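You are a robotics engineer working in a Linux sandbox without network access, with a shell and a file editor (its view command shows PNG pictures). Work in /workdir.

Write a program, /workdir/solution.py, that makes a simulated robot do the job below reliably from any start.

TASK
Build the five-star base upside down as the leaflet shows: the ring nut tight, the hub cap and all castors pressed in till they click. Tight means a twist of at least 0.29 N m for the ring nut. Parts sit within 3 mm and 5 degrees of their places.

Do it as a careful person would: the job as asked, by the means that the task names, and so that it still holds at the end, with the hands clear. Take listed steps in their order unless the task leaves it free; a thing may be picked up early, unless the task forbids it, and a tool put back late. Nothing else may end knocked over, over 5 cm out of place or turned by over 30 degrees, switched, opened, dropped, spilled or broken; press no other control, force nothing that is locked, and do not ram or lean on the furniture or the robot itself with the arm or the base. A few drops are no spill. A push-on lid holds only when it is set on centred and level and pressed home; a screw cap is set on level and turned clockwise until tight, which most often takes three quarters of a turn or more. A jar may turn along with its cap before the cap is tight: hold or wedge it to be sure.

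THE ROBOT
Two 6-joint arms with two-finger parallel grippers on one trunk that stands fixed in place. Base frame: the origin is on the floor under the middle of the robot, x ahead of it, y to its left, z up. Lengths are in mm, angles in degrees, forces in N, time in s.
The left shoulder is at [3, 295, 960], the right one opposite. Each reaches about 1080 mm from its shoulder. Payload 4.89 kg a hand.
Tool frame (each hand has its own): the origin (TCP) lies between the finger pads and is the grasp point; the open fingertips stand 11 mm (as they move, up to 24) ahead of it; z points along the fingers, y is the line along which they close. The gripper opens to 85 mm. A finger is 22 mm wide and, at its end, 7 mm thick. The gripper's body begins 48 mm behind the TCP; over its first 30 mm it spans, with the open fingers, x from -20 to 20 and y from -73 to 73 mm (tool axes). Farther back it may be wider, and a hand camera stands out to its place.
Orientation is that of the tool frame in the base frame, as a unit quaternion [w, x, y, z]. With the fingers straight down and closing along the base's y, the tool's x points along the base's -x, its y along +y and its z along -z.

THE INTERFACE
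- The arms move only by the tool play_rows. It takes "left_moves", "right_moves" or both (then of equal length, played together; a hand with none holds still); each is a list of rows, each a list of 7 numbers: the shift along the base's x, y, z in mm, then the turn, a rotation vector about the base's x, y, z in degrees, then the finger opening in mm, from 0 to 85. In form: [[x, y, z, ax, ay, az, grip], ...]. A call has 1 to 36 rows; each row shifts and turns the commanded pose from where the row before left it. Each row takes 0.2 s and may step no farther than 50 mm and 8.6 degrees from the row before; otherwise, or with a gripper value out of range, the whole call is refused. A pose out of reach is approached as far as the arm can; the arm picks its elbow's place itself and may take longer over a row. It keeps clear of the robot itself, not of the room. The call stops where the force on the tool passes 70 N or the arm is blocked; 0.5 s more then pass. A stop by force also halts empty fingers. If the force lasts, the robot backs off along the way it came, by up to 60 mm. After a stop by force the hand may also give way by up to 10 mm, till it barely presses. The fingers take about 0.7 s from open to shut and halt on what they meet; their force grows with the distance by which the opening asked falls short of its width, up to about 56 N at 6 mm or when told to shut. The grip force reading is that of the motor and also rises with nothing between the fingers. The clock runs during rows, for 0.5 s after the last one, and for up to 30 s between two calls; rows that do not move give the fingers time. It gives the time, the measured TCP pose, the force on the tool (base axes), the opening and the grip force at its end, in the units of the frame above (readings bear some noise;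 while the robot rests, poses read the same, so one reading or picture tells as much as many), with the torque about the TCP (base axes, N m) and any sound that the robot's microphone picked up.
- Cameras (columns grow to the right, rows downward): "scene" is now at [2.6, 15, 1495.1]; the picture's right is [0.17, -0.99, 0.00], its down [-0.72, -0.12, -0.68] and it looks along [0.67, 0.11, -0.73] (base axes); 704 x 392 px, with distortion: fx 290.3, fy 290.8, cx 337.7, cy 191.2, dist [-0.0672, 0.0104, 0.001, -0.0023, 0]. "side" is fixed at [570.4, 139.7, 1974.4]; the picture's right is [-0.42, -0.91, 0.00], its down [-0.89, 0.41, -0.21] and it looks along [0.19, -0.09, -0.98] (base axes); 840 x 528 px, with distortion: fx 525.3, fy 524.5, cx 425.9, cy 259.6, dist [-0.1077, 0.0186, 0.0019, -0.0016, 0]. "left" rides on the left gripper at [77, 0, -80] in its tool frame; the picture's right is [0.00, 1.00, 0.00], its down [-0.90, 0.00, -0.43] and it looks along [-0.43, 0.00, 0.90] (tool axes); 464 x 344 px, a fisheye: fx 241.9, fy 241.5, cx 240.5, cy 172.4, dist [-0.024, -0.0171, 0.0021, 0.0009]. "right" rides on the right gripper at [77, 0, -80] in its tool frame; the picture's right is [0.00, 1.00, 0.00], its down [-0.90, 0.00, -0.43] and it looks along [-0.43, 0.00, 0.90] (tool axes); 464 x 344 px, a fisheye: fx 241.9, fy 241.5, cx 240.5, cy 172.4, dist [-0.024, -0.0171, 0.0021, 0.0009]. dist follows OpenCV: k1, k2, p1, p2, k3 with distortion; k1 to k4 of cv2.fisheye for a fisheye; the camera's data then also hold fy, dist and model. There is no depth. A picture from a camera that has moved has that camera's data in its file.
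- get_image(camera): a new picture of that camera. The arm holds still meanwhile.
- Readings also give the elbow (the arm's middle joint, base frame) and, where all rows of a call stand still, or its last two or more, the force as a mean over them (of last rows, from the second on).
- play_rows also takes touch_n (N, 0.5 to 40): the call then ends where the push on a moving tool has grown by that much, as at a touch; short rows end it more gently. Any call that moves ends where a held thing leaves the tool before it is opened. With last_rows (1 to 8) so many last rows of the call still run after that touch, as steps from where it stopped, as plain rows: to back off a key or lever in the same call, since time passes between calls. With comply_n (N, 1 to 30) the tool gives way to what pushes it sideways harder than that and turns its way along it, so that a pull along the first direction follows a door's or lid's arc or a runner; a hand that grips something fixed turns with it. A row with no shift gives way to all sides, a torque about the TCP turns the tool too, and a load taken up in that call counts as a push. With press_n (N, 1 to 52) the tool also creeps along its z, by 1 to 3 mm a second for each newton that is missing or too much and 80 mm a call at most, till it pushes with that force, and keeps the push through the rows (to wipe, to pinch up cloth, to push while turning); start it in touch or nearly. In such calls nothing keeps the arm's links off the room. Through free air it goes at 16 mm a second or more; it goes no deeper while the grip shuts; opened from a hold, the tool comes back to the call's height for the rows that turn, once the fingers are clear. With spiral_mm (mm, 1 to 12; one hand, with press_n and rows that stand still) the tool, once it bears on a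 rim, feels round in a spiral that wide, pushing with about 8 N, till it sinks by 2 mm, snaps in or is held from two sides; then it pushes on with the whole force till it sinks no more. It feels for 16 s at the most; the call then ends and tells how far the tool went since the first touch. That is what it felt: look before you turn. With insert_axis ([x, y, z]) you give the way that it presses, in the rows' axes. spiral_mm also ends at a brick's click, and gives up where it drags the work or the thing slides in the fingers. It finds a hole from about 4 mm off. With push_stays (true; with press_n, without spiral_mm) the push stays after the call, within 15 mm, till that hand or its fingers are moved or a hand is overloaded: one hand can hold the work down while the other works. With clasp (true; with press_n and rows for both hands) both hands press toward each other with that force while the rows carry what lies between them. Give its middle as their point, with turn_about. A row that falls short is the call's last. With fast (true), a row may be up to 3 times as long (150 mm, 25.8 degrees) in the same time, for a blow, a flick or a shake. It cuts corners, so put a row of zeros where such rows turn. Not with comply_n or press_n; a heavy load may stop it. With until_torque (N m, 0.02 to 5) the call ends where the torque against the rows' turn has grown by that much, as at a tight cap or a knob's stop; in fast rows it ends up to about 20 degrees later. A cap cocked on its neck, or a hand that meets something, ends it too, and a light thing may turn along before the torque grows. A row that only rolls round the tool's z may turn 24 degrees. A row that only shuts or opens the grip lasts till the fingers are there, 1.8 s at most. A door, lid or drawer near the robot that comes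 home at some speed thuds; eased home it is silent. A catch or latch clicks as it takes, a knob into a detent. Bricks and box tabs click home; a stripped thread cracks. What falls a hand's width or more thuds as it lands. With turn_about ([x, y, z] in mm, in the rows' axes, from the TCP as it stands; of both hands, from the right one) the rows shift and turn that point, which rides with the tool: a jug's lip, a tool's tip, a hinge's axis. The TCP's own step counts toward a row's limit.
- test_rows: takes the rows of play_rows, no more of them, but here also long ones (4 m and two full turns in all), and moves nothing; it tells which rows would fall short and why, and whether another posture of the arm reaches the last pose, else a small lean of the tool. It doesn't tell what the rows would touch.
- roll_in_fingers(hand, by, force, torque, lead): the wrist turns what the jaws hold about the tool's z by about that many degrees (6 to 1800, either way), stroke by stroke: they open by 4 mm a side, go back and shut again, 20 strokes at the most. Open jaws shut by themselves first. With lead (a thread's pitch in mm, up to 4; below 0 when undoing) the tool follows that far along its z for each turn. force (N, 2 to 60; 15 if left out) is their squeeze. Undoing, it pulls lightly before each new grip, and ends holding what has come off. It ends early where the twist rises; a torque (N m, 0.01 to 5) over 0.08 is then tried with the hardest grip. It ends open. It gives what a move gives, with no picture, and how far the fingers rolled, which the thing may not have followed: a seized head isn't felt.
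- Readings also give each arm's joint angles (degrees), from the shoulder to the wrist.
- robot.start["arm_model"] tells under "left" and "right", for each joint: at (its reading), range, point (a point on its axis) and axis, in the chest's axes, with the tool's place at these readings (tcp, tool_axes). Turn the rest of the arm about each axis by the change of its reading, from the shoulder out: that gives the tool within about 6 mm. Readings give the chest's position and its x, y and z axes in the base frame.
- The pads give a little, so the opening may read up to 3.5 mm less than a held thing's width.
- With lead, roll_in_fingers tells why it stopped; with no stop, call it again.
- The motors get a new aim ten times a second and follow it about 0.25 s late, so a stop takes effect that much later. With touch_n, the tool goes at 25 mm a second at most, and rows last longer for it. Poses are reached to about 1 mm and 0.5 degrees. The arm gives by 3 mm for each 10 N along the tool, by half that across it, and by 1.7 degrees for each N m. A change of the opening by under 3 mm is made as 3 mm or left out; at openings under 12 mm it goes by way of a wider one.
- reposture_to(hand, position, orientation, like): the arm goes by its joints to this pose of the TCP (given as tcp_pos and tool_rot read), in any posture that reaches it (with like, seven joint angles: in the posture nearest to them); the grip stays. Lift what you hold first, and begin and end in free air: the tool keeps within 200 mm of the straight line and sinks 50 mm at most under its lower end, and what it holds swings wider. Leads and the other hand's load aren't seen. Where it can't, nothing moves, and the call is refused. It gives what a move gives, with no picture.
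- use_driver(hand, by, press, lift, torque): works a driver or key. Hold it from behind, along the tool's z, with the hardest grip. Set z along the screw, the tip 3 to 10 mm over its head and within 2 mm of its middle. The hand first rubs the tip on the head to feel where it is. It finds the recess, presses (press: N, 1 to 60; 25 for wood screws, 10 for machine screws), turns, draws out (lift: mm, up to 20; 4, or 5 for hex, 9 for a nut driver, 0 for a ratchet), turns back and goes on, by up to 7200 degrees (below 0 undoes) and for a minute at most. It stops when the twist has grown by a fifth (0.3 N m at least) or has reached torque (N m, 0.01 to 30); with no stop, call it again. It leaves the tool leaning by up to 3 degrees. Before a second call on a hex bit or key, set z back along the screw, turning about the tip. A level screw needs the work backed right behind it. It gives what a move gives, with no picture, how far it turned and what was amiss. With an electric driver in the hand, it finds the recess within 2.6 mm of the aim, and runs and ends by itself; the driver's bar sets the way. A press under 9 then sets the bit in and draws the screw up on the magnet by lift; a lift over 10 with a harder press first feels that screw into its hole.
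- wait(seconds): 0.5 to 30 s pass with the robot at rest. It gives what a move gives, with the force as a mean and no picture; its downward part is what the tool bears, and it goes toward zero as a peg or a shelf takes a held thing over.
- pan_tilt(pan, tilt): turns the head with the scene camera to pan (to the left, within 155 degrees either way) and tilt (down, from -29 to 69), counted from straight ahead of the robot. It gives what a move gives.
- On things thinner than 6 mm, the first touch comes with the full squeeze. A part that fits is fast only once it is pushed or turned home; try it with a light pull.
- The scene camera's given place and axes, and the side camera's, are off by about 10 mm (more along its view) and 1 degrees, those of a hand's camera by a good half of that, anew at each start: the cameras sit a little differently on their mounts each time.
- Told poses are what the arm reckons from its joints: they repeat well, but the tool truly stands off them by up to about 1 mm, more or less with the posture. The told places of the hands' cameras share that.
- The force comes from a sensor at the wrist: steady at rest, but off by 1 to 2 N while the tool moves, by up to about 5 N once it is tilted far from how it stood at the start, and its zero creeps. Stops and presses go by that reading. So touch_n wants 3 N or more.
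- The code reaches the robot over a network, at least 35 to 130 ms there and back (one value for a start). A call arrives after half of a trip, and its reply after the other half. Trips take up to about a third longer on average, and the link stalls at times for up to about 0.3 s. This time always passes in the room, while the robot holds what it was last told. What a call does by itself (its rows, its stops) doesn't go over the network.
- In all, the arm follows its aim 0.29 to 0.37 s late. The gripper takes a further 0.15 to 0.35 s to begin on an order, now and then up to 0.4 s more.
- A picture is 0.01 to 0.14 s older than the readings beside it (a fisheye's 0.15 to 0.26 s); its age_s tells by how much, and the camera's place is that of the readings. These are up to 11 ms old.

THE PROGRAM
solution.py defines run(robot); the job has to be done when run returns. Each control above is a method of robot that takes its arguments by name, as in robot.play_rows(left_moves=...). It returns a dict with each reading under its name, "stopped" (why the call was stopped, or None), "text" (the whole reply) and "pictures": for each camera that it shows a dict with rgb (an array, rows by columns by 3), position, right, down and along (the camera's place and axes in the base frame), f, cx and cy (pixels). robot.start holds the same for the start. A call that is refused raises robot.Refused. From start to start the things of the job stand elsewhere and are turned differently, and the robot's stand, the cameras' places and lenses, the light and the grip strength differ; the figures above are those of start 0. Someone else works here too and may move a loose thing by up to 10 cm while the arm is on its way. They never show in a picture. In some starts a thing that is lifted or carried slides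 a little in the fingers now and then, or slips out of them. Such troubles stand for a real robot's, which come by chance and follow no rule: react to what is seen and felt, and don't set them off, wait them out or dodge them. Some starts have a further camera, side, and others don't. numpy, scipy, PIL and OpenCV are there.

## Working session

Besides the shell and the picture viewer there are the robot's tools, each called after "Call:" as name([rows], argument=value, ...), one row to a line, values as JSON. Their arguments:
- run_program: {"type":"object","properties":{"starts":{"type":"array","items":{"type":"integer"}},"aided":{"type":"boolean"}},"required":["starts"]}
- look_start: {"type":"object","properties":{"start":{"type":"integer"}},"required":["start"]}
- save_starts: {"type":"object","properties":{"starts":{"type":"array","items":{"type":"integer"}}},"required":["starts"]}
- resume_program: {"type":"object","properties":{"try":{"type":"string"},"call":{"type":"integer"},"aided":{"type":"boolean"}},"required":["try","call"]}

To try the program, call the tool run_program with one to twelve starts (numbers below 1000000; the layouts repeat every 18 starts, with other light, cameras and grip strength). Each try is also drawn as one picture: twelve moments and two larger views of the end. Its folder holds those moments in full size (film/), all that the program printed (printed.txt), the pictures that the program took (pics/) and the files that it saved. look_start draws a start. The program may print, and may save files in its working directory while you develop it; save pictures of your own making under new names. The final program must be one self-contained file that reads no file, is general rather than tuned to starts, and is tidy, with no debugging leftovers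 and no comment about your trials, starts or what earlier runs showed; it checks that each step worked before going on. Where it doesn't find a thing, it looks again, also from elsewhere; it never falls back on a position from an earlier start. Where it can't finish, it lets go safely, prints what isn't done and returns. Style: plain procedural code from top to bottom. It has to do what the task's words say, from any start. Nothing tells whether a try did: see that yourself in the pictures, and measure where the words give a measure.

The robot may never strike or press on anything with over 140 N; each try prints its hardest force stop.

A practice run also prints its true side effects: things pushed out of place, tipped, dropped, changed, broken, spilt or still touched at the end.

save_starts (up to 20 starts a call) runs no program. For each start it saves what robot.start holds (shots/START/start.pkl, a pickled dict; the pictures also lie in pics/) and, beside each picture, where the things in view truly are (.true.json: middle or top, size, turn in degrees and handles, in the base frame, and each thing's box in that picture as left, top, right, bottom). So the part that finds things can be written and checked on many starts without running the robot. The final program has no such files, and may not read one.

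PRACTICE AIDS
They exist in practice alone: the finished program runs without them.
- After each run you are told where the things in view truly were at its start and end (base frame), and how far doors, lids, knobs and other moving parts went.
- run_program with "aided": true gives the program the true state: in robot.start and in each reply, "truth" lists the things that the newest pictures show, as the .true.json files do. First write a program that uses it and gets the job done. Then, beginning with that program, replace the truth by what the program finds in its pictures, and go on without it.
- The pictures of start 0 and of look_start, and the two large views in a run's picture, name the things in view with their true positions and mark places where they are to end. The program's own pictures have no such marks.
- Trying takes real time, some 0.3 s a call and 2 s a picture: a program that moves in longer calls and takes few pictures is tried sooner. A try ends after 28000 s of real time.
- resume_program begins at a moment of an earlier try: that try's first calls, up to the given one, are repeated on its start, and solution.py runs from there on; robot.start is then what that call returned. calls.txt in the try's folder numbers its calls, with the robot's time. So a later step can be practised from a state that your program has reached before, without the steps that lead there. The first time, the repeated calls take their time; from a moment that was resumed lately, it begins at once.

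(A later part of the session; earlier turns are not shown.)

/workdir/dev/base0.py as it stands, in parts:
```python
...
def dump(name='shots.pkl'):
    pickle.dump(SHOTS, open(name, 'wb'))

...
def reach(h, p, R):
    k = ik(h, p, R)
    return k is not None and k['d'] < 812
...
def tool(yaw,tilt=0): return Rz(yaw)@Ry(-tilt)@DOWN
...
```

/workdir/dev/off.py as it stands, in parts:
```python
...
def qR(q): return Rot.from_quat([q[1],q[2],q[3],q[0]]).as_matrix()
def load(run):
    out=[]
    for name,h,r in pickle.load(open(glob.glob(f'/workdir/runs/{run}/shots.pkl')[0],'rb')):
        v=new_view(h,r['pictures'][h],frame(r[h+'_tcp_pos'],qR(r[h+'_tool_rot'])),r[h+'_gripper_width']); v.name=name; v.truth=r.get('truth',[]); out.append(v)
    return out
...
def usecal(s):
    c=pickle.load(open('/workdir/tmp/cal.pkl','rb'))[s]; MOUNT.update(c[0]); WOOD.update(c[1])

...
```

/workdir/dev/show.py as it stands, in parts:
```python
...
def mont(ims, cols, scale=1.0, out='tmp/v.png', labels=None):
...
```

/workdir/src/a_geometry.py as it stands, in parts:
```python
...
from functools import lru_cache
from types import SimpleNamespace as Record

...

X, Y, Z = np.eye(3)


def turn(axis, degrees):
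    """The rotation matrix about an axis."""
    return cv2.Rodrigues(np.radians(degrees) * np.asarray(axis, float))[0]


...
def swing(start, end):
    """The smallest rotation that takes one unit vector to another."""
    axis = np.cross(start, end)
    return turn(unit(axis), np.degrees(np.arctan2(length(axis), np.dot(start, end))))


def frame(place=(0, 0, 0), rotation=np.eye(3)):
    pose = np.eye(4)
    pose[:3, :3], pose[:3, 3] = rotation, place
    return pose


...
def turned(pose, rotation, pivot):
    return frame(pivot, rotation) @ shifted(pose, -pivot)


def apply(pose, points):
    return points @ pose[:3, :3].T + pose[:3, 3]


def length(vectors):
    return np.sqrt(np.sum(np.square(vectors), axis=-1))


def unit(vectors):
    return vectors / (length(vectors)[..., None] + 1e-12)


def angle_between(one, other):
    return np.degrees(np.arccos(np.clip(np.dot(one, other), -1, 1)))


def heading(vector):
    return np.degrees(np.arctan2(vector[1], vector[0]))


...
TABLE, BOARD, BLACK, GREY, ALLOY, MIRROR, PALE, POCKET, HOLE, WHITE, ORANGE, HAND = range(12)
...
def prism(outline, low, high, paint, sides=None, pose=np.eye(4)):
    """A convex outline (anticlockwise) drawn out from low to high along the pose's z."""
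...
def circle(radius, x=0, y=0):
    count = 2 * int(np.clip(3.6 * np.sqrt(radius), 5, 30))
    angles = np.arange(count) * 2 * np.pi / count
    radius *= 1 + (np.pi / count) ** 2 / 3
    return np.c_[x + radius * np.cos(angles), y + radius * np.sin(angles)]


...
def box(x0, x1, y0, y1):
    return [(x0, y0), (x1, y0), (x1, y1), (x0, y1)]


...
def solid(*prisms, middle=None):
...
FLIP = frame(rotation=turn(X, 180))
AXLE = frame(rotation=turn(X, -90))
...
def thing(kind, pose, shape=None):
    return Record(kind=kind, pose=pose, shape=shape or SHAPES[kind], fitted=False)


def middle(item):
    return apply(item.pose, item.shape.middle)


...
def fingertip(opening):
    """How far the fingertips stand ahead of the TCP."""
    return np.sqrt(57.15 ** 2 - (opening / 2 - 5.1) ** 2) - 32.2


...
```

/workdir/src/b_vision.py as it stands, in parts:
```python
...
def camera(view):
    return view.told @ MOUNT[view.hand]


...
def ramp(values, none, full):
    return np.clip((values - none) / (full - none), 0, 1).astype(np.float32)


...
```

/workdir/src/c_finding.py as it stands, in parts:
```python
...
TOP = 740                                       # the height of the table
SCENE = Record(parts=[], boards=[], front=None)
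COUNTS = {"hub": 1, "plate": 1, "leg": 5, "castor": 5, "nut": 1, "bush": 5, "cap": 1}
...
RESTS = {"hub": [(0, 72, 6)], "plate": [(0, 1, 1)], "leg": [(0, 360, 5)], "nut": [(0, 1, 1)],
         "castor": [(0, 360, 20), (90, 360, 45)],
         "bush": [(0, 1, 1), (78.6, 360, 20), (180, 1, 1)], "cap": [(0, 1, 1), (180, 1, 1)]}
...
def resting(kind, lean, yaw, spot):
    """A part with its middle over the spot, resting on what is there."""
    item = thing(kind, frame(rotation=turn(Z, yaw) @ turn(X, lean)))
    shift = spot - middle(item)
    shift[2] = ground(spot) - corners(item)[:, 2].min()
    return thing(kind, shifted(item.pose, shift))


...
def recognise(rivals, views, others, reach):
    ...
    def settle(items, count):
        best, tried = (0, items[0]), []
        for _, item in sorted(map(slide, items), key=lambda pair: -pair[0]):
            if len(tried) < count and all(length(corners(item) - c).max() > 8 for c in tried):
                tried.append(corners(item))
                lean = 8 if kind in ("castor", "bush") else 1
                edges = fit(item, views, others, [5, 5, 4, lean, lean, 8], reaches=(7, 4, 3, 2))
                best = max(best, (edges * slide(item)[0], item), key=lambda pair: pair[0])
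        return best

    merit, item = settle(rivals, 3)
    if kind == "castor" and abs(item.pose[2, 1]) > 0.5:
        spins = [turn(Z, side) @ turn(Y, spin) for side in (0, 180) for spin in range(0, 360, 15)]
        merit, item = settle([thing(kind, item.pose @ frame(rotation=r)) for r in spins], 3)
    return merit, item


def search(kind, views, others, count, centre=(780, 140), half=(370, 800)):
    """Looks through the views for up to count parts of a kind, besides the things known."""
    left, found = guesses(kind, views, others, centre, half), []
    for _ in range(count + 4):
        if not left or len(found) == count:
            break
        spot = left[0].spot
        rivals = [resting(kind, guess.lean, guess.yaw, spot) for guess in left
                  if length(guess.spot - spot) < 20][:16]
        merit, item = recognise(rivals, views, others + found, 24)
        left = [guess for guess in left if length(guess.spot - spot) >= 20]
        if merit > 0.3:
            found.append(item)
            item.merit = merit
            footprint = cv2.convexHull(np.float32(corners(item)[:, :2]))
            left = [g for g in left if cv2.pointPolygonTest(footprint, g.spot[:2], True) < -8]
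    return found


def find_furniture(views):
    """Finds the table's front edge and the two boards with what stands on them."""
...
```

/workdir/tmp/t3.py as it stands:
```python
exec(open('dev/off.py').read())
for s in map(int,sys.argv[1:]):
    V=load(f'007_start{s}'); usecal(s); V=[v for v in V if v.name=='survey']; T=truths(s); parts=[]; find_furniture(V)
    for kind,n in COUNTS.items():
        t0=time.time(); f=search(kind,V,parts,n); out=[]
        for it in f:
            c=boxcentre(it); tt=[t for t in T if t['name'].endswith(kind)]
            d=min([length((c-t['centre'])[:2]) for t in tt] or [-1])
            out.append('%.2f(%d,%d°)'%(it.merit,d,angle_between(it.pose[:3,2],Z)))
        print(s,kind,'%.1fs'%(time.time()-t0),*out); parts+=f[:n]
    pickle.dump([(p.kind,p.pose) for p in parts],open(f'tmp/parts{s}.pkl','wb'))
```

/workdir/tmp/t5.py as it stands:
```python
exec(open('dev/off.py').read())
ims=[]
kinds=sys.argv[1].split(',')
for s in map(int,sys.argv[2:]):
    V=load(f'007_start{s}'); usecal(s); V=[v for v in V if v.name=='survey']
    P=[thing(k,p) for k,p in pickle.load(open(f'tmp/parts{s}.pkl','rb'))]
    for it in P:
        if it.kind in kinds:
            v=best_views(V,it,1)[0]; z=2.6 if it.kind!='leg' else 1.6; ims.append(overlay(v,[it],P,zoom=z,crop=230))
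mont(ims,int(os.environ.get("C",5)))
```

View /workdir/tmp/v.png

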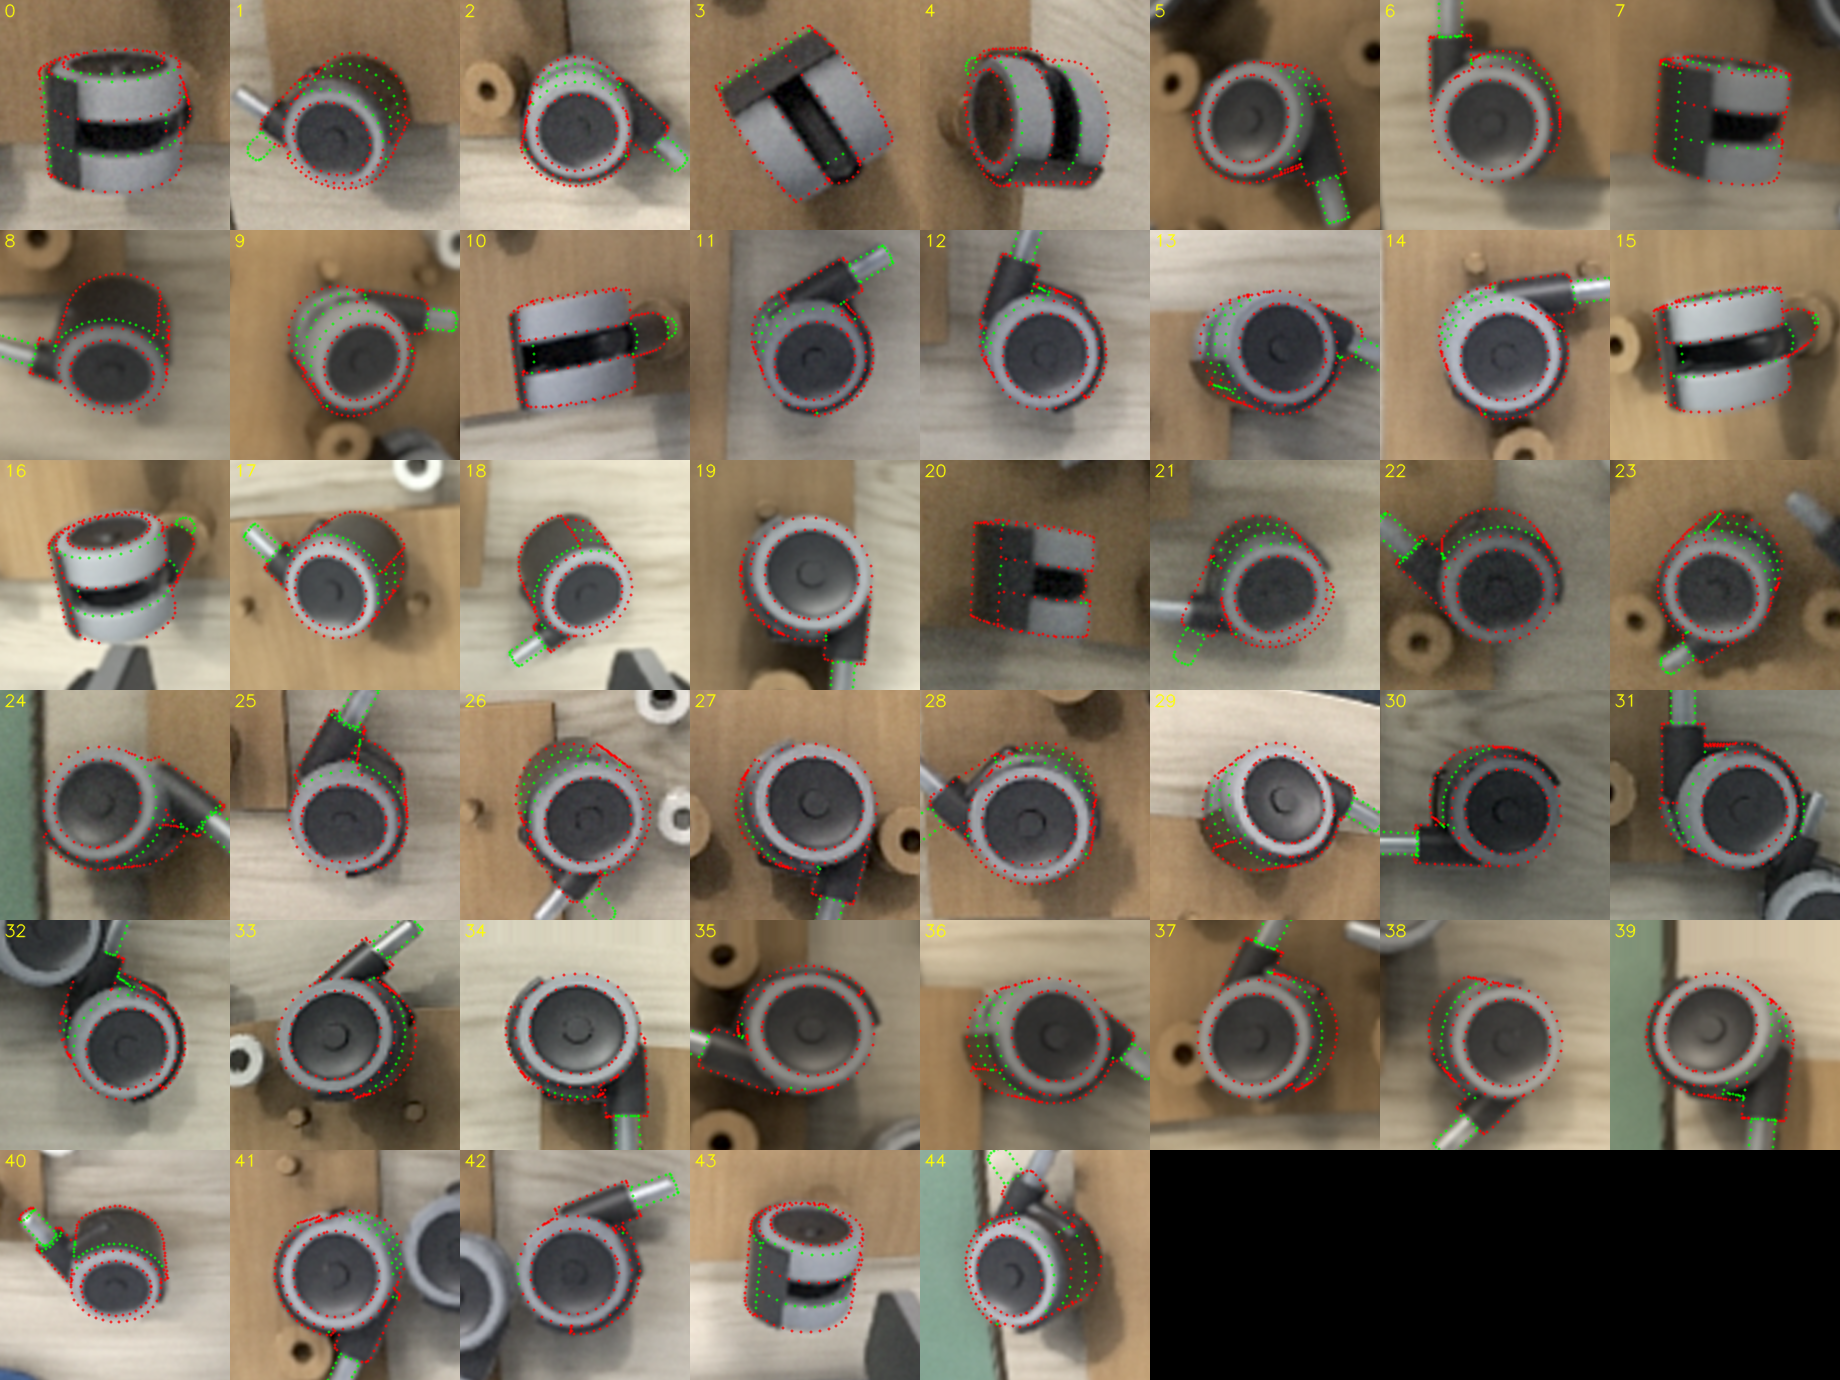

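```bash
cd /workdir; python3 - <<'E'
s=open('src/c_finding.py').read()
a=s.index('    merit, item = settle(rivals, 3)'); b=s.index('def search(')
s=s[:a]+'''    best = settle(rivals, 2)
    pose = best[1].pose
    if kind == "castor" and abs(pose[2, 1]) > 0.5:
        for side in (0, 180):
            spins = [frame(rotation=turn(Z, side) @ turn(Y, spin)) for spin in range(0, 360, 15)]
            best = max(best, settle([thing(kind, pose @ spin) for spin in spins], 2), key=first)
    return best


'''+s[b:]
s=s.replace("key=lambda pair: pair[0]","key=first").replace("key=lambda pair: -pair[0]","key=first, reverse=True")
s=s.replace("(90, 360, 45)]","(90, 360, 45), (-90, 360, 45)]")
open('src/c_finding.py','w').write(s)
s=open('src/a_geometry.py').read()
s=s.replace("X, Y, Z = np.eye(3)\n","X, Y, Z = np.eye(3)\nfirst = itemgetter(0)\n").replace("from types import","from operator import itemgetter\nfrom types import")
open('src/a_geometry.py','w').write(s)
E
(python3 tmp/t3.py 0 1 2 3 4 5 > tmp/o1 &  python3 tmp/t3.py 6 7 8 9 10 11 > tmp/o2; wait); sort -k2,2 -s tmp/o1 tmp/o2 | grep castor;  C=10 python3 tmp/t5.py castor 0 1 2 3 4 5 6 7 8 9 10 11; python3 -c "
from PIL import Image; i=Image.open('tmp/v.png'); i.resize((1900,1140)).save('tmp/v.png')"
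```

```text
0 castor 4.4s 0.58(77,1°) 0.60(6,77°) 0.43(6,84°) 0.55(6,2°) 0.46(2,5°)
1 castor 6.1s 0.56(0,88°) 0.63(0,90°) 0.65(3,90°) 0.57(1,92°) 0.64(87,0°)
2 castor 6.3s 0.60(2,89°) 0.71(103,1°) 0.68(1,91°) 0.68(4,73°) 0.60(2,89°)
3 castor 5.8s 0.69(5,88°) 0.52(3,74°) 0.65(163,1°) 0.64(4,90°) 0.62(0,89°)
4 castor 4.9s 0.65(2,1°) 0.67(84,0°) 0.71(0,89°) 0.60(6,89°) 0.65(6,89°)
5 castor 5.9s 0.66(111,0°) 0.59(7,91°) 0.62(0,90°) 0.64(8,103°) 0.60(4,90°)
6 castor 7.9s 0.73(7,89°) 0.54(5,98°) 0.60(7,89°) 0.67(91,89°) 0.56(4,96°)
7 castor 7.0s 0.64(5,90°) 0.57(4,89°) 0.70(3,89°) 0.57(2,90°) 0.74(71,90°)
8 castor 6.7s 0.55(3,90°) 0.67(2,91°) 0.71(3,90°) 0.58(66,90°) 0.73(7,91°)
9 castor 7.0s 0.72(4,89°) 0.61(4,90°) 0.67(75,90°) 0.61(3,89°) 0.61(0,91°)
10 castor 6.3s 0.62(2,89°) 0.62(83,89°) 0.61(7,89°) 0.58(5,78°) 0.63(4,91°)
11 castor 6.1s 0.68(4,89°) 0.40(7,75°) 0.62(4,89°) 0.72(2,90°) 0.70(176,1°)
```

View /workdir/tmp/v.png

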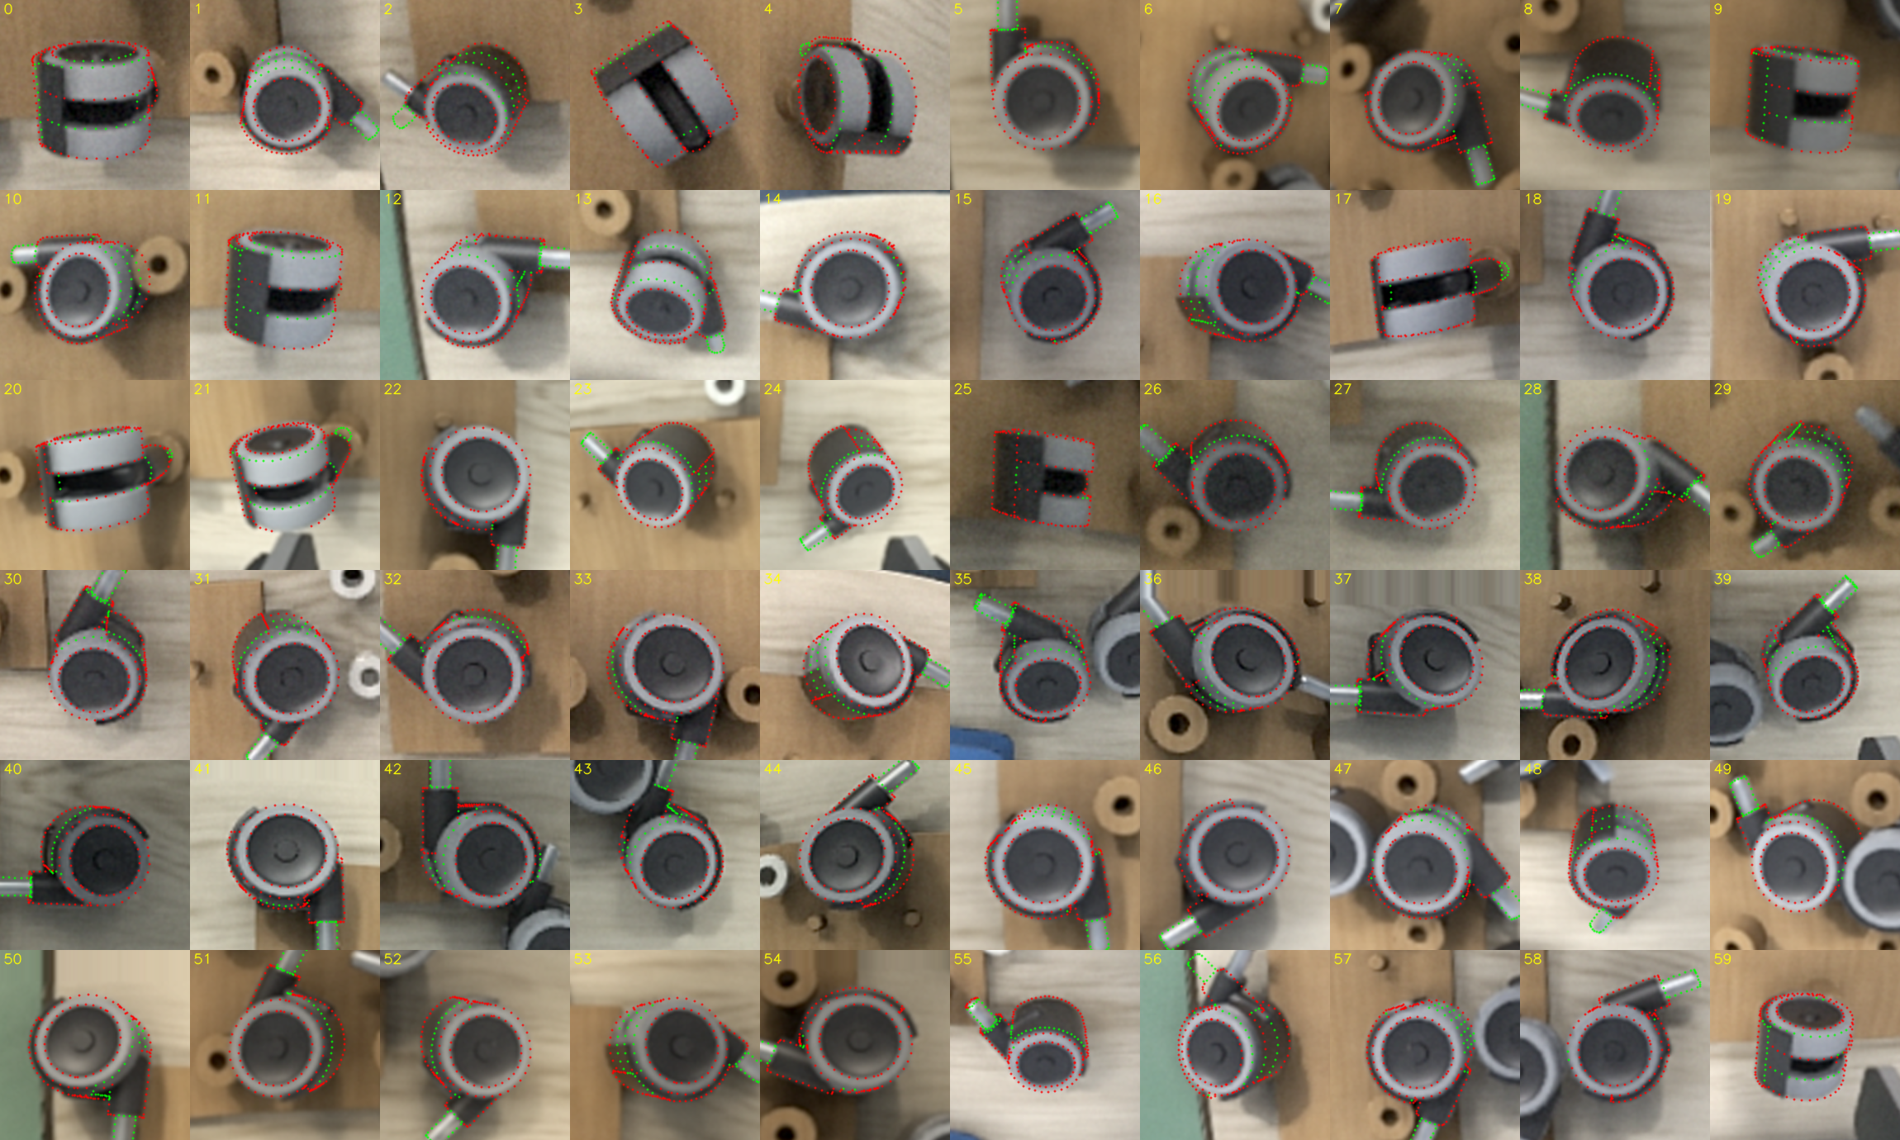

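```bash
cd /workdir; python3 - <<'E'
s=open('src/c_finding.py').read()
a=s.index('    best = settle(rivals, 2)'); b=s.index('def search(')
s=s[:a]+'''    best = settle(rivals, 2)
    pose = best[1].pose
    if kind == "castor" and abs(pose[2, 1]) > 0.5:
        level = turned(pose, swing(pose[:3, 1], np.sign(pose[2, 1]) * Z), pose[:3, 3])
        for start in [pose] + [turned(level, turn(a, 14), pose[:3, 3]) for a in (X, Y, -X, -Y)]:
            for side in (0, 180):
                spins = [frame(rotation=turn(Z, side) @ turn(Y, a)) for a in range(0, 360, 15)]
                best = max(best, settle([thing(kind, start @ s) for s in spins], 2), key=first)
            if best[0] > 0.5:
                break
    return best


'''+s[b:]
open('src/c_finding.py','w').write(s)
E
cat > src/d_planning.py <<'E'
# ---------------------------------------------------------------------------------- planning

DOWN = np.diag([-1.0, 1, -1])
SPINS = np.array([frame(rotation=turn(Z, yaw)) for yaw in range(0, 360, 15)])
ROUND = ("plate", "nut", "cap", "bush")
CORNER = np.array([350, -850])                  # where the height maps begin


def wrist(hand, place, pointing):
    """The joints of the wrist, from the tool inwards, its middle link and the arm's stretch."""
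    side = 1 if hand == "left" else -1
    shoulder = np.array([60, 420 * side, 960])
    outer = place - 242 * pointing
    away = outer - shoulder
    azimuth = (np.arctan2(away[..., 1], away[..., 0])
               + side * np.arcsin(np.minimum(134 / length(away[..., :2]), 1)))
    across = np.stack([-np.sin(azimuth), np.cos(azimuth), 0 * azimuth], -1)
    link = unit(np.cross(pointing, across))
    inner = outer - 100 * link
    forearm = inner + 134 * side * across
    joints = [outer, inner, (inner + forearm) / 2, forearm, 0.85 * forearm + 0.15 * shoulder]
    return Record(joints=np.stack(joints, -2), link=link, stretch=length(forearm - shoulder))


def roll_of(hand, tools):
    """The angle of the arm's last joint, anticlockwise as seen from behind the tool."""
    link = wrist(hand, tools[..., :3, 3], tools[..., :3, 2]).link
    return np.degrees(np.arctan2(-np.sum(link * tools[..., :3, 1], -1),
                                 -np.sum(link * tools[..., :3, 0], -1)))


def tool_at(hand, place, pointing, roll):
    x = turn(pointing, -roll) @ -wrist(hand, place, pointing).link
    return frame(place, np.array([x, np.cross(pointing, x), pointing]).T)


def in_reach(hand, tools, rise=0):
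    stretch = wrist(hand, tools[..., :3, 3] + rise * Z, tools[..., :3, 2]).stretch
    return (stretch < 808) & (abs(roll_of(hand, tools)) < 168) & (tools[..., 2, 2] < -0.48)


@lru_cache
def hand_points(opening, width):
    """Points on the fingers, open and on a thing of that width, on the gripper and the camera."""
    points = [(x, y, -50) for x in (-20, 0, 20) for y in (-14, 0, 14)]
    points += [(x, y, z) for x in (62, 77, 92) for y in (-14, 14) for z in (-72, -108)]
    points += [(x, y, z) for x, y in circle(38)[::4] for z in (-72, -110, -150, -190)]
    for side, half in product((1, -1), (opening / 2, width / 2)):
        tip = fingertip(2 * half)
        points += [(x, side * (half + y), tip) for x in (-11, -4, 4, 11) for y in (0, 7.5)]
        points += [(x, side * (half + y), tip - z) for x in (-11, 11)
                   for y, z in ((0, 13), (10, 13), (0, 26), (13, 26))]
        points += [(x, side * (half + y), tip - z) for x in (-18, 0, 18)
                   for y, z in ((0, 42), (16, 42), (32, 46), (32, 80))]
    return np.array(points)


def skin(item):
    """Points on a part, in its own frame."""
    return item.shape.samples[::4, 0]


def height_maps(things, margins=(1, 2, 5, 9, 45)):
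    """How high the things stand over each mm of the table, widened by each of the margins."""
    blocks = [apply(item.pose, part.corners) for item in things for part in item.shape.prisms]
    heights = {margin: np.full((1000, 1900), TOP, np.uint16) for margin in margins}
    for block in sorted(blocks, key=lambda points: points[:, 2].max()):
        hull = cv2.convexHull(np.round(block[:, 1::-1] - CORNER[::-1]).astype(np.int32))
        for margin, image in heights.items():
            cv2.fillConvexPoly(image, hull, round(block[:, 2].max()))
            cv2.polylines(image, [hull], True, round(block[:, 2].max()), 2 * margin)
    return heights


def sunk(heights, points):
    """How far the lowest of each set of points lies under a height map; below 0 if all are clear."""
    cells = np.clip(points[..., :2] + 0.5 - CORNER, 0, np.array(heights.shape) - 1).astype(np.int32)
    return np.max(heights[cells[..., 0], cells[..., 1]] - points[..., 2], axis=-1)


def carried(poses, points):
    return points @ np.swapaxes(poses[..., :3, :3], -1, -2) + poses[..., None, :3, 3]


def surroundings(*without):
    return [item for item in SCENE.boards + SCENE.backdrop + SCENE.parts
            if not any(item is other for other in without)]


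def hand_costs(hand, tools, points, heights, rise=70):
    """How awkward each tool pose is; endless where the arm can't take it or rise from it."""
    costs = np.full(tools.shape[:-2], np.inf)
    able = in_reach(hand, tools) & in_reach(hand, tools, rise)
    tools = tools[able]
    arm, points = wrist(hand, tools[:, :3, 3], tools[:, :3, 2]), carried(tools, points)
    cost = (4 * (1 + tools[:, 2, 2]) + (roll_of(hand, tools) / 170) ** 2
            + ramp(arm.stretch, 770, 808) + 2 * ramp(-tools[:, 2, 0], 0.2, 0.8))
    for margin, price in ((1, np.inf), (2, 8), (5, 2), (9, 0.7)):
        cost[sunk(heights[margin], points) > -1] += price
    cost[sunk(heights[45], arm.joints - 60 * Z) > 0] = np.inf
    costs[able] = cost
    return costs


def grips_round(point, floor, width, leans, yaws=(0,), price=0, pose=np.eye(4)):
    """Grips on a point from above, leaning about the line of closing, the pads above the floor."""
    grips = []
    for yaw, lean in product(yaws, leans):
        rotation, slant = turn(Z, yaw) @ turn(Y, -lean) @ DOWN, np.radians(abs(lean))
        depth = min((point[2] - floor - 11 * np.sin(slant)) / np.cos(slant), 15.5)
        place = np.array(point) - rotation[:, 2] * (fingertip(width) - depth)
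        grips.append(Record(pose=pose @ frame(place, rotation), width=width, opening=width + 11,
                            price=price))
    return grips


LEANS = (0, 15, -15, 30, -30, 45, -45)
GRIPS = {
    "hub": grips_round((0, 0, 58), 42, 34, LEANS[:5], range(0, 360, 15)),
    "leg": (grips_round((62, 0, 22), 9, 29, LEANS, (0,))
            + grips_round((62, 0, 22), 9, 29, LEANS, (180,), 3)
            + grips_round((100, 0, 22), 9, 28, LEANS, (0, 180), 4)),
    "plate": grips_round((0, 0, 15.5), 5.5, 50, LEANS),
    "nut": grips_round((0, 0, 14.5), 3, 55, LEANS),
    "cap": (grips_round((0, 0, 19.5), 11.5, 37, LEANS[:5])
            + grips_round((0, 0, -1), -9, 20, (0, 45, -45), pose=FLIP)),
    "bush": (grips_round((0, 0, 24.5), 15, 24, LEANS)
             + grips_round((0, 0, -8), -18, 16, (0, 45, -45, 52, -52), pose=FLIP)),
    "castor": (grips_round((0, 0, 0), -20, 44, LEANS, (0, 180))
               + grips_round((0, 0, 0), -20, 56, (45, -45), (90, -90))
               + [grip for side in (AXLE, FLIP @ AXLE)
                  for grip in grips_round((0, 0, 0), -2, 56, LEANS[:5], (90, -90), pose=side)]),
}


def same_poses(kind, pose):
    """The poses in which a part looks as it does in this one."""
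    if kind not in ROUND:
        return pose[None]
    y = unit(np.cross(Z + 0.01 * X, pose[:3, 2]))
    return frame(pose[:3, 3], np.array([np.cross(y, pose[:3, 2]), y, pose[:3, 2]]).T) @ SPINS


def grip_costs(kind, poses, heights):
    """The cost of each hand (first axis) on a part in each of the poses with each grip (last)."""
    return np.array([np.stack([grip.price + hand_costs(hand, poses @ grip.pose,
                                                       hand_points(grip.opening, grip.width), heights)
                               for grip in GRIPS[kind]], -1) for hand in HANDS])


def free_poses(kind, heights):
    """Poses in which a part can be laid down on free patches of the table."""
    free = np.uint8(heights[1] == TOP)
    free[:int(SCENE.front - CORNER[0])] = 0
    left, right = (int(board.pose[1, 3] - CORNER[1]) for board in SCENE.boards)
    free[:, left:] = free[:, :right] = 0
    room, poses = cv2.distanceTransform(free, cv2.DIST_L2, 5), []
    for _ in range(7):
        row, column = np.unravel_index(np.argmax(room), room.shape)
        spot = np.array([*(CORNER + (row, column)), TOP], float)
        cv2.circle(room, (int(column), int(row)), 80, 0, -1)
        for lean, period, _ in RESTS[kind][kind == "castor":2 + (kind == "castor")]:
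            for yaw in range(0, period, 30):
                item = resting(kind, lean, yaw, spot)
                if sunk(heights[9], apply(item.pose, skin(item))) < 1:
                    poses.append(same_poses(kind, item.pose))
    return np.array(poses)


def plan(kind, goals, stops):
    """For each hand and grip, the cost of getting a part into one of the goal poses, and where
    to take it first if it may be laid down and taken anew so many times on the way."""
    heights = height_maps(surroundings())
    costs = grip_costs(kind, goals, heights)
    ahead, targets, direct = costs.min(1), goals[costs.argmin(1)], np.ones(costs[:, 0].shape, bool)
    rests = free_poses(kind, heights) if stops else []
    if len(rests):
        costs = grip_costs(kind, rests, heights)
        for _ in range(stops):
            onward = (costs + ahead[:, None, None]).min((0, 2, 3))
            through = (costs + onward[:, None, None] + 6).reshape(2, -1, costs.shape[-1])
            better = through.min(1) < ahead
            targets[better] = rests.reshape(-1, 4, 4)[through.argmin(1)][better]
            ahead, direct = np.minimum(ahead, through.min(1)), direct & ~better
    return Record(ahead=ahead, targets=targets, direct=direct)


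def choose(item, way):
    """The cheapest hand and grip to take a part with, given the way on from there."""
    poses = same_poses(item.kind, item.pose)
    costs = grip_costs(item.kind, poses, height_maps(surroundings(item))) + way.ahead[:, None]
    hand, pose, grip = np.unravel_index(np.argmin(costs), costs.shape)
    return Record(cost=costs.min(), item=item, hand=HANDS[hand], pose=poses[pose],
                  grip=GRIPS[item.kind][grip], target=way.targets[hand, grip],
                  direct=way.direct[hand, grip])
E
python3 - <<'E'
s=open('/workdir/src/a_geometry.py').read()
s=s.replace("from operator import","from itertools import product\nfrom operator import")
open('/workdir/src/a_geometry.py','w').write(s)
s=open('/workdir/src/c_finding.py').read()
s=s.replace("boards=[], front=None","boards=[], backdrop=[], front=None")
s=s.rstrip()+'''
    # What lies behind the boards is not part of the job.
    rear, left = SCENE.boards[0].pose[:2, 3] + (218, -150)
    blocks = [(rear - 45, left - 300, 30), (rear, 1000, 70), (rear + 60, 1000, 300)]
    SCENE.backdrop = [thing("backdrop", frame(TOP * Z), solid(
        *[prism(box(x, 1340, -800, y), 0, height, BOARD) for x, y, height in blocks]))]
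'''
open('/workdir/src/c_finding.py','w').write(s)
E
cat > tmp/t9.py <<'E'
exec(open('dev/off.py').read())
E=[]
for run in ('007_start3','007_start11','009_start0','008_start0'):
    for name,h,r in pickle.load(open(f'runs/{run}/shots.pkl','rb')):
        T=frame(r[h+'_tcp_pos'],qR(r[h+'_tool_rot'])); q=r[h+'_joint angles']; w=wrist(h,T[:3,3],T[:3,2])
        E.append((roll_of(h,T)*(1 if h=='left' else -1)-q[6], w.stretch-np.sqrt(425**2+392**2+2*425*392*np.cos(np.radians(q[3]))), np.abs(tool_at(h,T[:3,3],T[:3,2],roll_of(h,T))-T).max(),w.stretch))
print(np.abs(E).max(0))
for k in GRIPS: print(k,len(GRIPS[k]))
for g in GRIPS['castor'][14:]: print(g.pose[:3,3],g.pose[:3,0],g.pose[:3,1],g.pose[:3,2])
print(len(hand_points(50,40)))
E
python3 tmp/t9.py
```

```text
[  0.14   0.8    0.   813.86]
hub 120
leg 28
plate 7
nut 7
cap 8
bush 12
castor 38
[-0.  -3.3  3.3] [-0.   -0.71 -0.71] [-1.  0.  0.] [ 0.    0.71 -0.71]
[0.  3.3 3.3] [-0.   -0.71  0.71] [-1.  0.  0.] [-0.   -0.71 -0.71]
[-0.   3.3  3.3] [-0.    0.71 -0.71] [1. 0. 0.] [ 0.   -0.71 -0.71]
[ 0.  -3.3  3.3] [-0.    0.71  0.71] [1. 0. 0.] [-0.    0.71 -0.71]
[ 0.   18.16  0.  ] [-0. -0.  1.] [-1.  0. -0.] [ 0. -1. -0.]
[-0.   20.32  5.45] [-0.   -0.26  0.97] [-1.  0. -0.] [ 0.   -0.97 -0.26]
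[ 0.   20.32 -5.45] [-0.    0.26  0.97] [-1.  0. -0.] [-0.   -0.97  0.26]
[-0.   20.96 12.1 ] [-0.   -0.5   0.87] [-1.  0. -0.] [ 0.   -0.87 -0.5 ]
[  0.    20.96 -12.1 ] [-0.    0.5   0.87] [-1.  0. -0.] [-0.   -0.87  0.5 ]
[ 0.   18.16  0.  ] [-0.  0. -1.] [ 1.  0. -0.] [ 0. -1. -0.]
[-0.   20.32 -5.45] [-0.   -0.26 -0.97] [ 1.  0. -0.] [ 0.   -0.97  0.26]
[ 0.   20.32  5.45] [-0.    0.26 -0.97] [ 1.  0. -0.] [-0.   -0.97 -0.26]
[ -0.    20.96 -12.1 ] [-0.   -0.5  -0.87] [ 1.  0. -0.] [ 0.   -0.87  0.5 ]
[ 0.   20.96 12.1 ] [-0.    0.5  -0.87] [ 1.  0. -0.] [-0.   -0.87 -0.5 ]
[  0.   -18.16   0.  ] [-0. -0. -1.] [-1.  0.  0.] [ 0.  1. -0.]
[ -0.   -20.32  -5.45] [-0.    0.26 -0.97] [-1.  0.  0.] [0.   0.97 0.26]
[  0.   -20.32   5.45] [-0.   -0.26 -0.97] [-1.  0.  0.] [-0.    0.97 -0.26]
[ -0.   -20.96 -12.1 ] [-0.    0.5  -0.87] [-1.  0.  0.] [0.   0.87 0.5 ]
[  0.   -20.96  12.1 ] [-0.   -0.5  -0.87] [-1.  0.  0.] [-0.    0.87 -0.5 ]
[  0.   -18.16   0.  ] [-0.  0.  1.] [1. 0. 0.] [ 0.  1. -0.]
[ -0.   -20.32   5.45] [-0.    0.26  0.97] [1. 0. 0.] [ 0.    0.97 -0.26]
[  0.   -20.32  -5.45] [-0.   -0.26  0.97] [1. 0. 0.] [-0.    0.97  0.26]
[ -0.   -20.96  12.1 ] [-0.    0.5   0.87] [1. 0. 0.] [ 0.    0.87 -0.5 ]
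[  0.   -20.96 -12.1 ] [-0.   -0.5   0.87] [1. 0. 0.] [-0.    0.87  0.5 ]
177
```

```bash
cd /workdir; python3 - <<'E'
s=open('src/d_planning.py').read()
s=s.replace('''    "castor": (grips_round((0, 0, 0), -20, 44, LEANS, (0, 180))
               + grips_round((0, 0, 0), -20, 56, (45, -45), (90, -90))
               + [grip for side in (AXLE, FLIP @ AXLE)
                  for grip in grips_round((0, 0, 0), -2, 56, LEANS[:5], (90, -90), pose=side)]),
''','''    "castor": (grips_round((0, 0, 0), -20, 44, LEANS, (180,))
               + grips_round((0, 0, 0), -20, 44, LEANS, (0,), 2)
               + grips_round((0, 0, 0), -20, 56, (45,), (90, -90))
               + grips_round((0, 0, 0), -20, 56, (-45,), (90, -90), 2)
               + [grip for side in (AXLE, FLIP @ AXLE) for floor, price in ((-11, 0), (-3, 1))
                  for grip in grips_round((0, 0, 0), floor, 56, LEANS[:5], (90, -90), price, side)]),
''')
s=s.replace('''def plan(kind, goals, stops):
    """For each hand and grip, the cost of getting a part into one of the goal poses, and where
    to take it first if it may be laid down and taken anew so many times on the way."""
    heights = height_maps(surroundings())
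    costs = grip_costs(kind, goals, heights)
    ahead, targets, direct = costs.min(1), goals[costs.argmin(1)], np.ones(costs[:, 0].shape, bool)
    rests = free_poses(kind, heights) if stops else []
    if len(rests):
        costs = grip_costs(kind, rests, heights)
        for _ in range(stops):
''','''def plan(item, goals, stops):
    """For each hand and grip, the cost of getting a part into one of the goal poses, and where
    to take it first if it may be laid down and taken anew so many times on the way."""
    kind, heights = item.kind, height_maps(surroundings(item))
    costs = grip_costs(kind, goals, heights)
    costs[:, (goals[:, None] @ [grip.pose for grip in GRIPS[kind]])[..., 2, 2] > -0.68] = np.inf
    loose = height_maps([p for p in surroundings(item) if not p.fitted], (2,))[2]
    costs[:, sunk(loose, carried(goals, skin(item))) > 2] = np.inf
    ahead, targets, direct = costs.min(1), goals[costs.argmin(1)], np.ones(costs[:, 0].shape, bool)
    rests = free_poses(kind, heights) if stops else []
    if len(rests):
        costs = grip_costs(kind, rests, heights)
        for _ in range(stops):
''')
s+='''

def parts(kind, fitted=None):
    return [p for p in SCENE.parts if p.kind == kind and fitted in (None, p.fitted)]


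def places(kind):
    """The empty places for a kind of part: what carries each, and its pose on that."""
    hub = parts("hub")[0]
    if kind == "leg":
        seats = [(hub, frame(spoke @ X * PIN, spoke)) for spoke in STAR]
    elif kind == "bush":
        seats = [(leg, frame((SOCKET, 0, 9.8))) for leg in parts("leg", True)]
    elif kind == "castor":
        seats = [(bush, frame(4.9 * Z - STEM)) for bush in parts("bush", True)]
    else:
        seats = [(hub, frame({"plate": 29.8, "nut": 47.6, "cap": 62.8}[kind] * Z))]
    return [Record(carrier=carrier, seat=seat) for carrier, seat in seats
            if all(length(middle(thing(kind, carrier.pose @ seat)) - middle(p)) > 60
                   for p in parts(kind, True))]


def goal_poses(kind, place):
    spins = np.eye(4)[None] if kind == "leg" else SPINS
    return place.carrier.pose @ spins @ place.seat


def building_site():
    """The pose of the hub that leaves most room for the star and is within easiest reach."""
    heights = height_maps(surroundings(*parts("hub"), *parts("leg")), (6, 14, 25, 40))
    between = (SCENE.boards[0].pose[1, 3] + SCENE.boards[1].pose[1, 3]) / 2
    sites = np.array([frame((SCENE.front + x, between + y, TOP), turn(Z, yaw)) for x, y, yaw
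                      in product(range(130, 320, 10), range(-80, 90, 10), range(0, 72, 4))])
    beam = [(x, y, 0) for x in (60, 90, 120, 150, 180, 205, 229, 243) for y in (-14, 14)]
    star = carried(sites, np.concatenate([np.array(beam) @ spoke.T for spoke in STAR]))
    sockets = carried(sites, np.array([spoke @ X * (PIN + SOCKET) for spoke in STAR]))
    costs = sum(price * (sunk(heights[margin], star.reshape(len(sites), 5, -1, 3)) > 0).sum(1)
                for margin, price in ((6, 30), (14, 3), (25, 1.5), (40, 0.5)))
    overhang = SCENE.front - sockets[..., 0]
    costs += np.sum(ramp(overhang, -15, 15) + 10 * ramp(overhang, 15, 70), 1)
    costs += np.sum(ramp(length(sockets[..., :2] - (60, -420)), 880, 1040), 1)
    costs += 8 * ramp(length(sites[:, :2, 3] - (60, 420)), 780, 900)
    return sites[np.argmin(costs)]
'''
open('src/d_planning.py','w').write(s)
E
cat > tmp/t10.py <<'E'
exec(open('dev/off.py').read())
ims=[]
for s in map(int,sys.argv[1:]):
    V=load(f'007_start{s}'); usecal(s); V=[v for v in V if v.name=='survey']; find_furniture(V)
    SCENE.parts=[thing(k,p) for k,p in pickle.load(open(f'tmp/parts{s}.pkl','rb'))]
    for p in SCENE.parts:
        if angle_between(p.pose[:3,2],Z)<6 or (p.kind=='castor' and abs(p.pose[2,1])>.997):
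            lean=0 if p.pose[2,2]>.9 else 90*np.sign(p.pose[2,1]); p.pose=resting(p.kind,lean,heading(p.pose[:3,0]),middle(p)).pose
    t0=time.time(); site=building_site(); out=['%d site %s %.0f (%.1fs)'%(s,(site[:2,3]-(SCENE.front,0)),heading(site[:3,0]),time.time()-t0)]
    hub=parts('hub')[0]; c=choose(hub,plan(hub,np.array([site@frame(rotation=r) for r in STAR]),0)); hub.pose=site; hub.fitted=True; out.append('hub %s %.1f'%(c.hand[0],c.cost))
    for kind in ('leg','plate','nut','cap','bush','castor'):
        if kind=='plate':
            h=height_maps(surroundings(),(1,))[1]; ims.append(np.clip((h[800:100:-1,1800:300:-1].astype(int)-740)*3+40,0,255).astype(np.uint8))
        o=kind+':'; t0=time.time()
        for n in range(14):
            L=parts(kind,False)
            if not L: break
            goals=np.concatenate([goal_poses(kind,p) for p in places(kind)])
            c=min((choose(p,plan(p,goals,2)) for p in L),key=lambda c:c.cost)
            if not np.isfinite(c.cost): o+=' STUCK%d'%len(L); break
            T=c.pose@c.grip.pose; T2=c.target@c.grip.pose
            o+=' %s%s%.0f(%d>%d)'%(c.hand[0],'' if c.direct else '*',c.cost,angle_between(T[:3,2],-Z)+.5,angle_between(T2[:3,2],-Z)+.5); c.item.pose=c.target; c.item.fitted=c.direct
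        out.append(o+' [%.0fs]'%(time.time()-t0))
    print('\n   '.join([' '.join(out[:2])+' '+out[2],' '.join(out[3:6]),*out[6:]]),flush=True)
pickle.dump(ims,open('tmp/ims%s.pkl'%sys.argv[1],'wb'))
E
(python3 tmp/t10.py 0 1 2 3 4 5 > tmp/o1 2>&1 &  python3 tmp/t10.py 6 7 8 9 10 11 > tmp/o2 2>&1; wait); cat tmp/o1 tmp/o2
python3 -c "
import pickle,sys; sys.path.insert(0,'dev'); from show import mont
mont(pickle.load(open('tmp/ims0.pkl','rb'))+pickle.load(open('tmp/ims6.pkl','rb')),3,0.4)"
```

```text
Traceback (most recent call last):
  File "/workdir/tmp/t10.py", line 18, in <module>
    goals=np.concatenate([goal_poses(kind,p) for p in places(kind)])
ValueError: need at least one array to concatenate
Traceback (most recent call last):
  File "/workdir/tmp/t10.py", line 18, in <module>
    goals=np.concatenate([goal_poses(kind,p) for p in places(kind)])
ValueError: need at least one array to concatenateTraceback (most recent call last):
  File "<string>", line 3, in <module>
    mont(pickle.load(open('tmp/ims0.pkl','rb'))+pickle.load(open('tmp/ims6.pkl','rb')),3,0.4)
                     ~~~~^^^^^^^^^^^^^^^^^^^^^
FileNotFoundError: [Errno 2] No such file or directory: 'tmp/ims0.pkl'
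```

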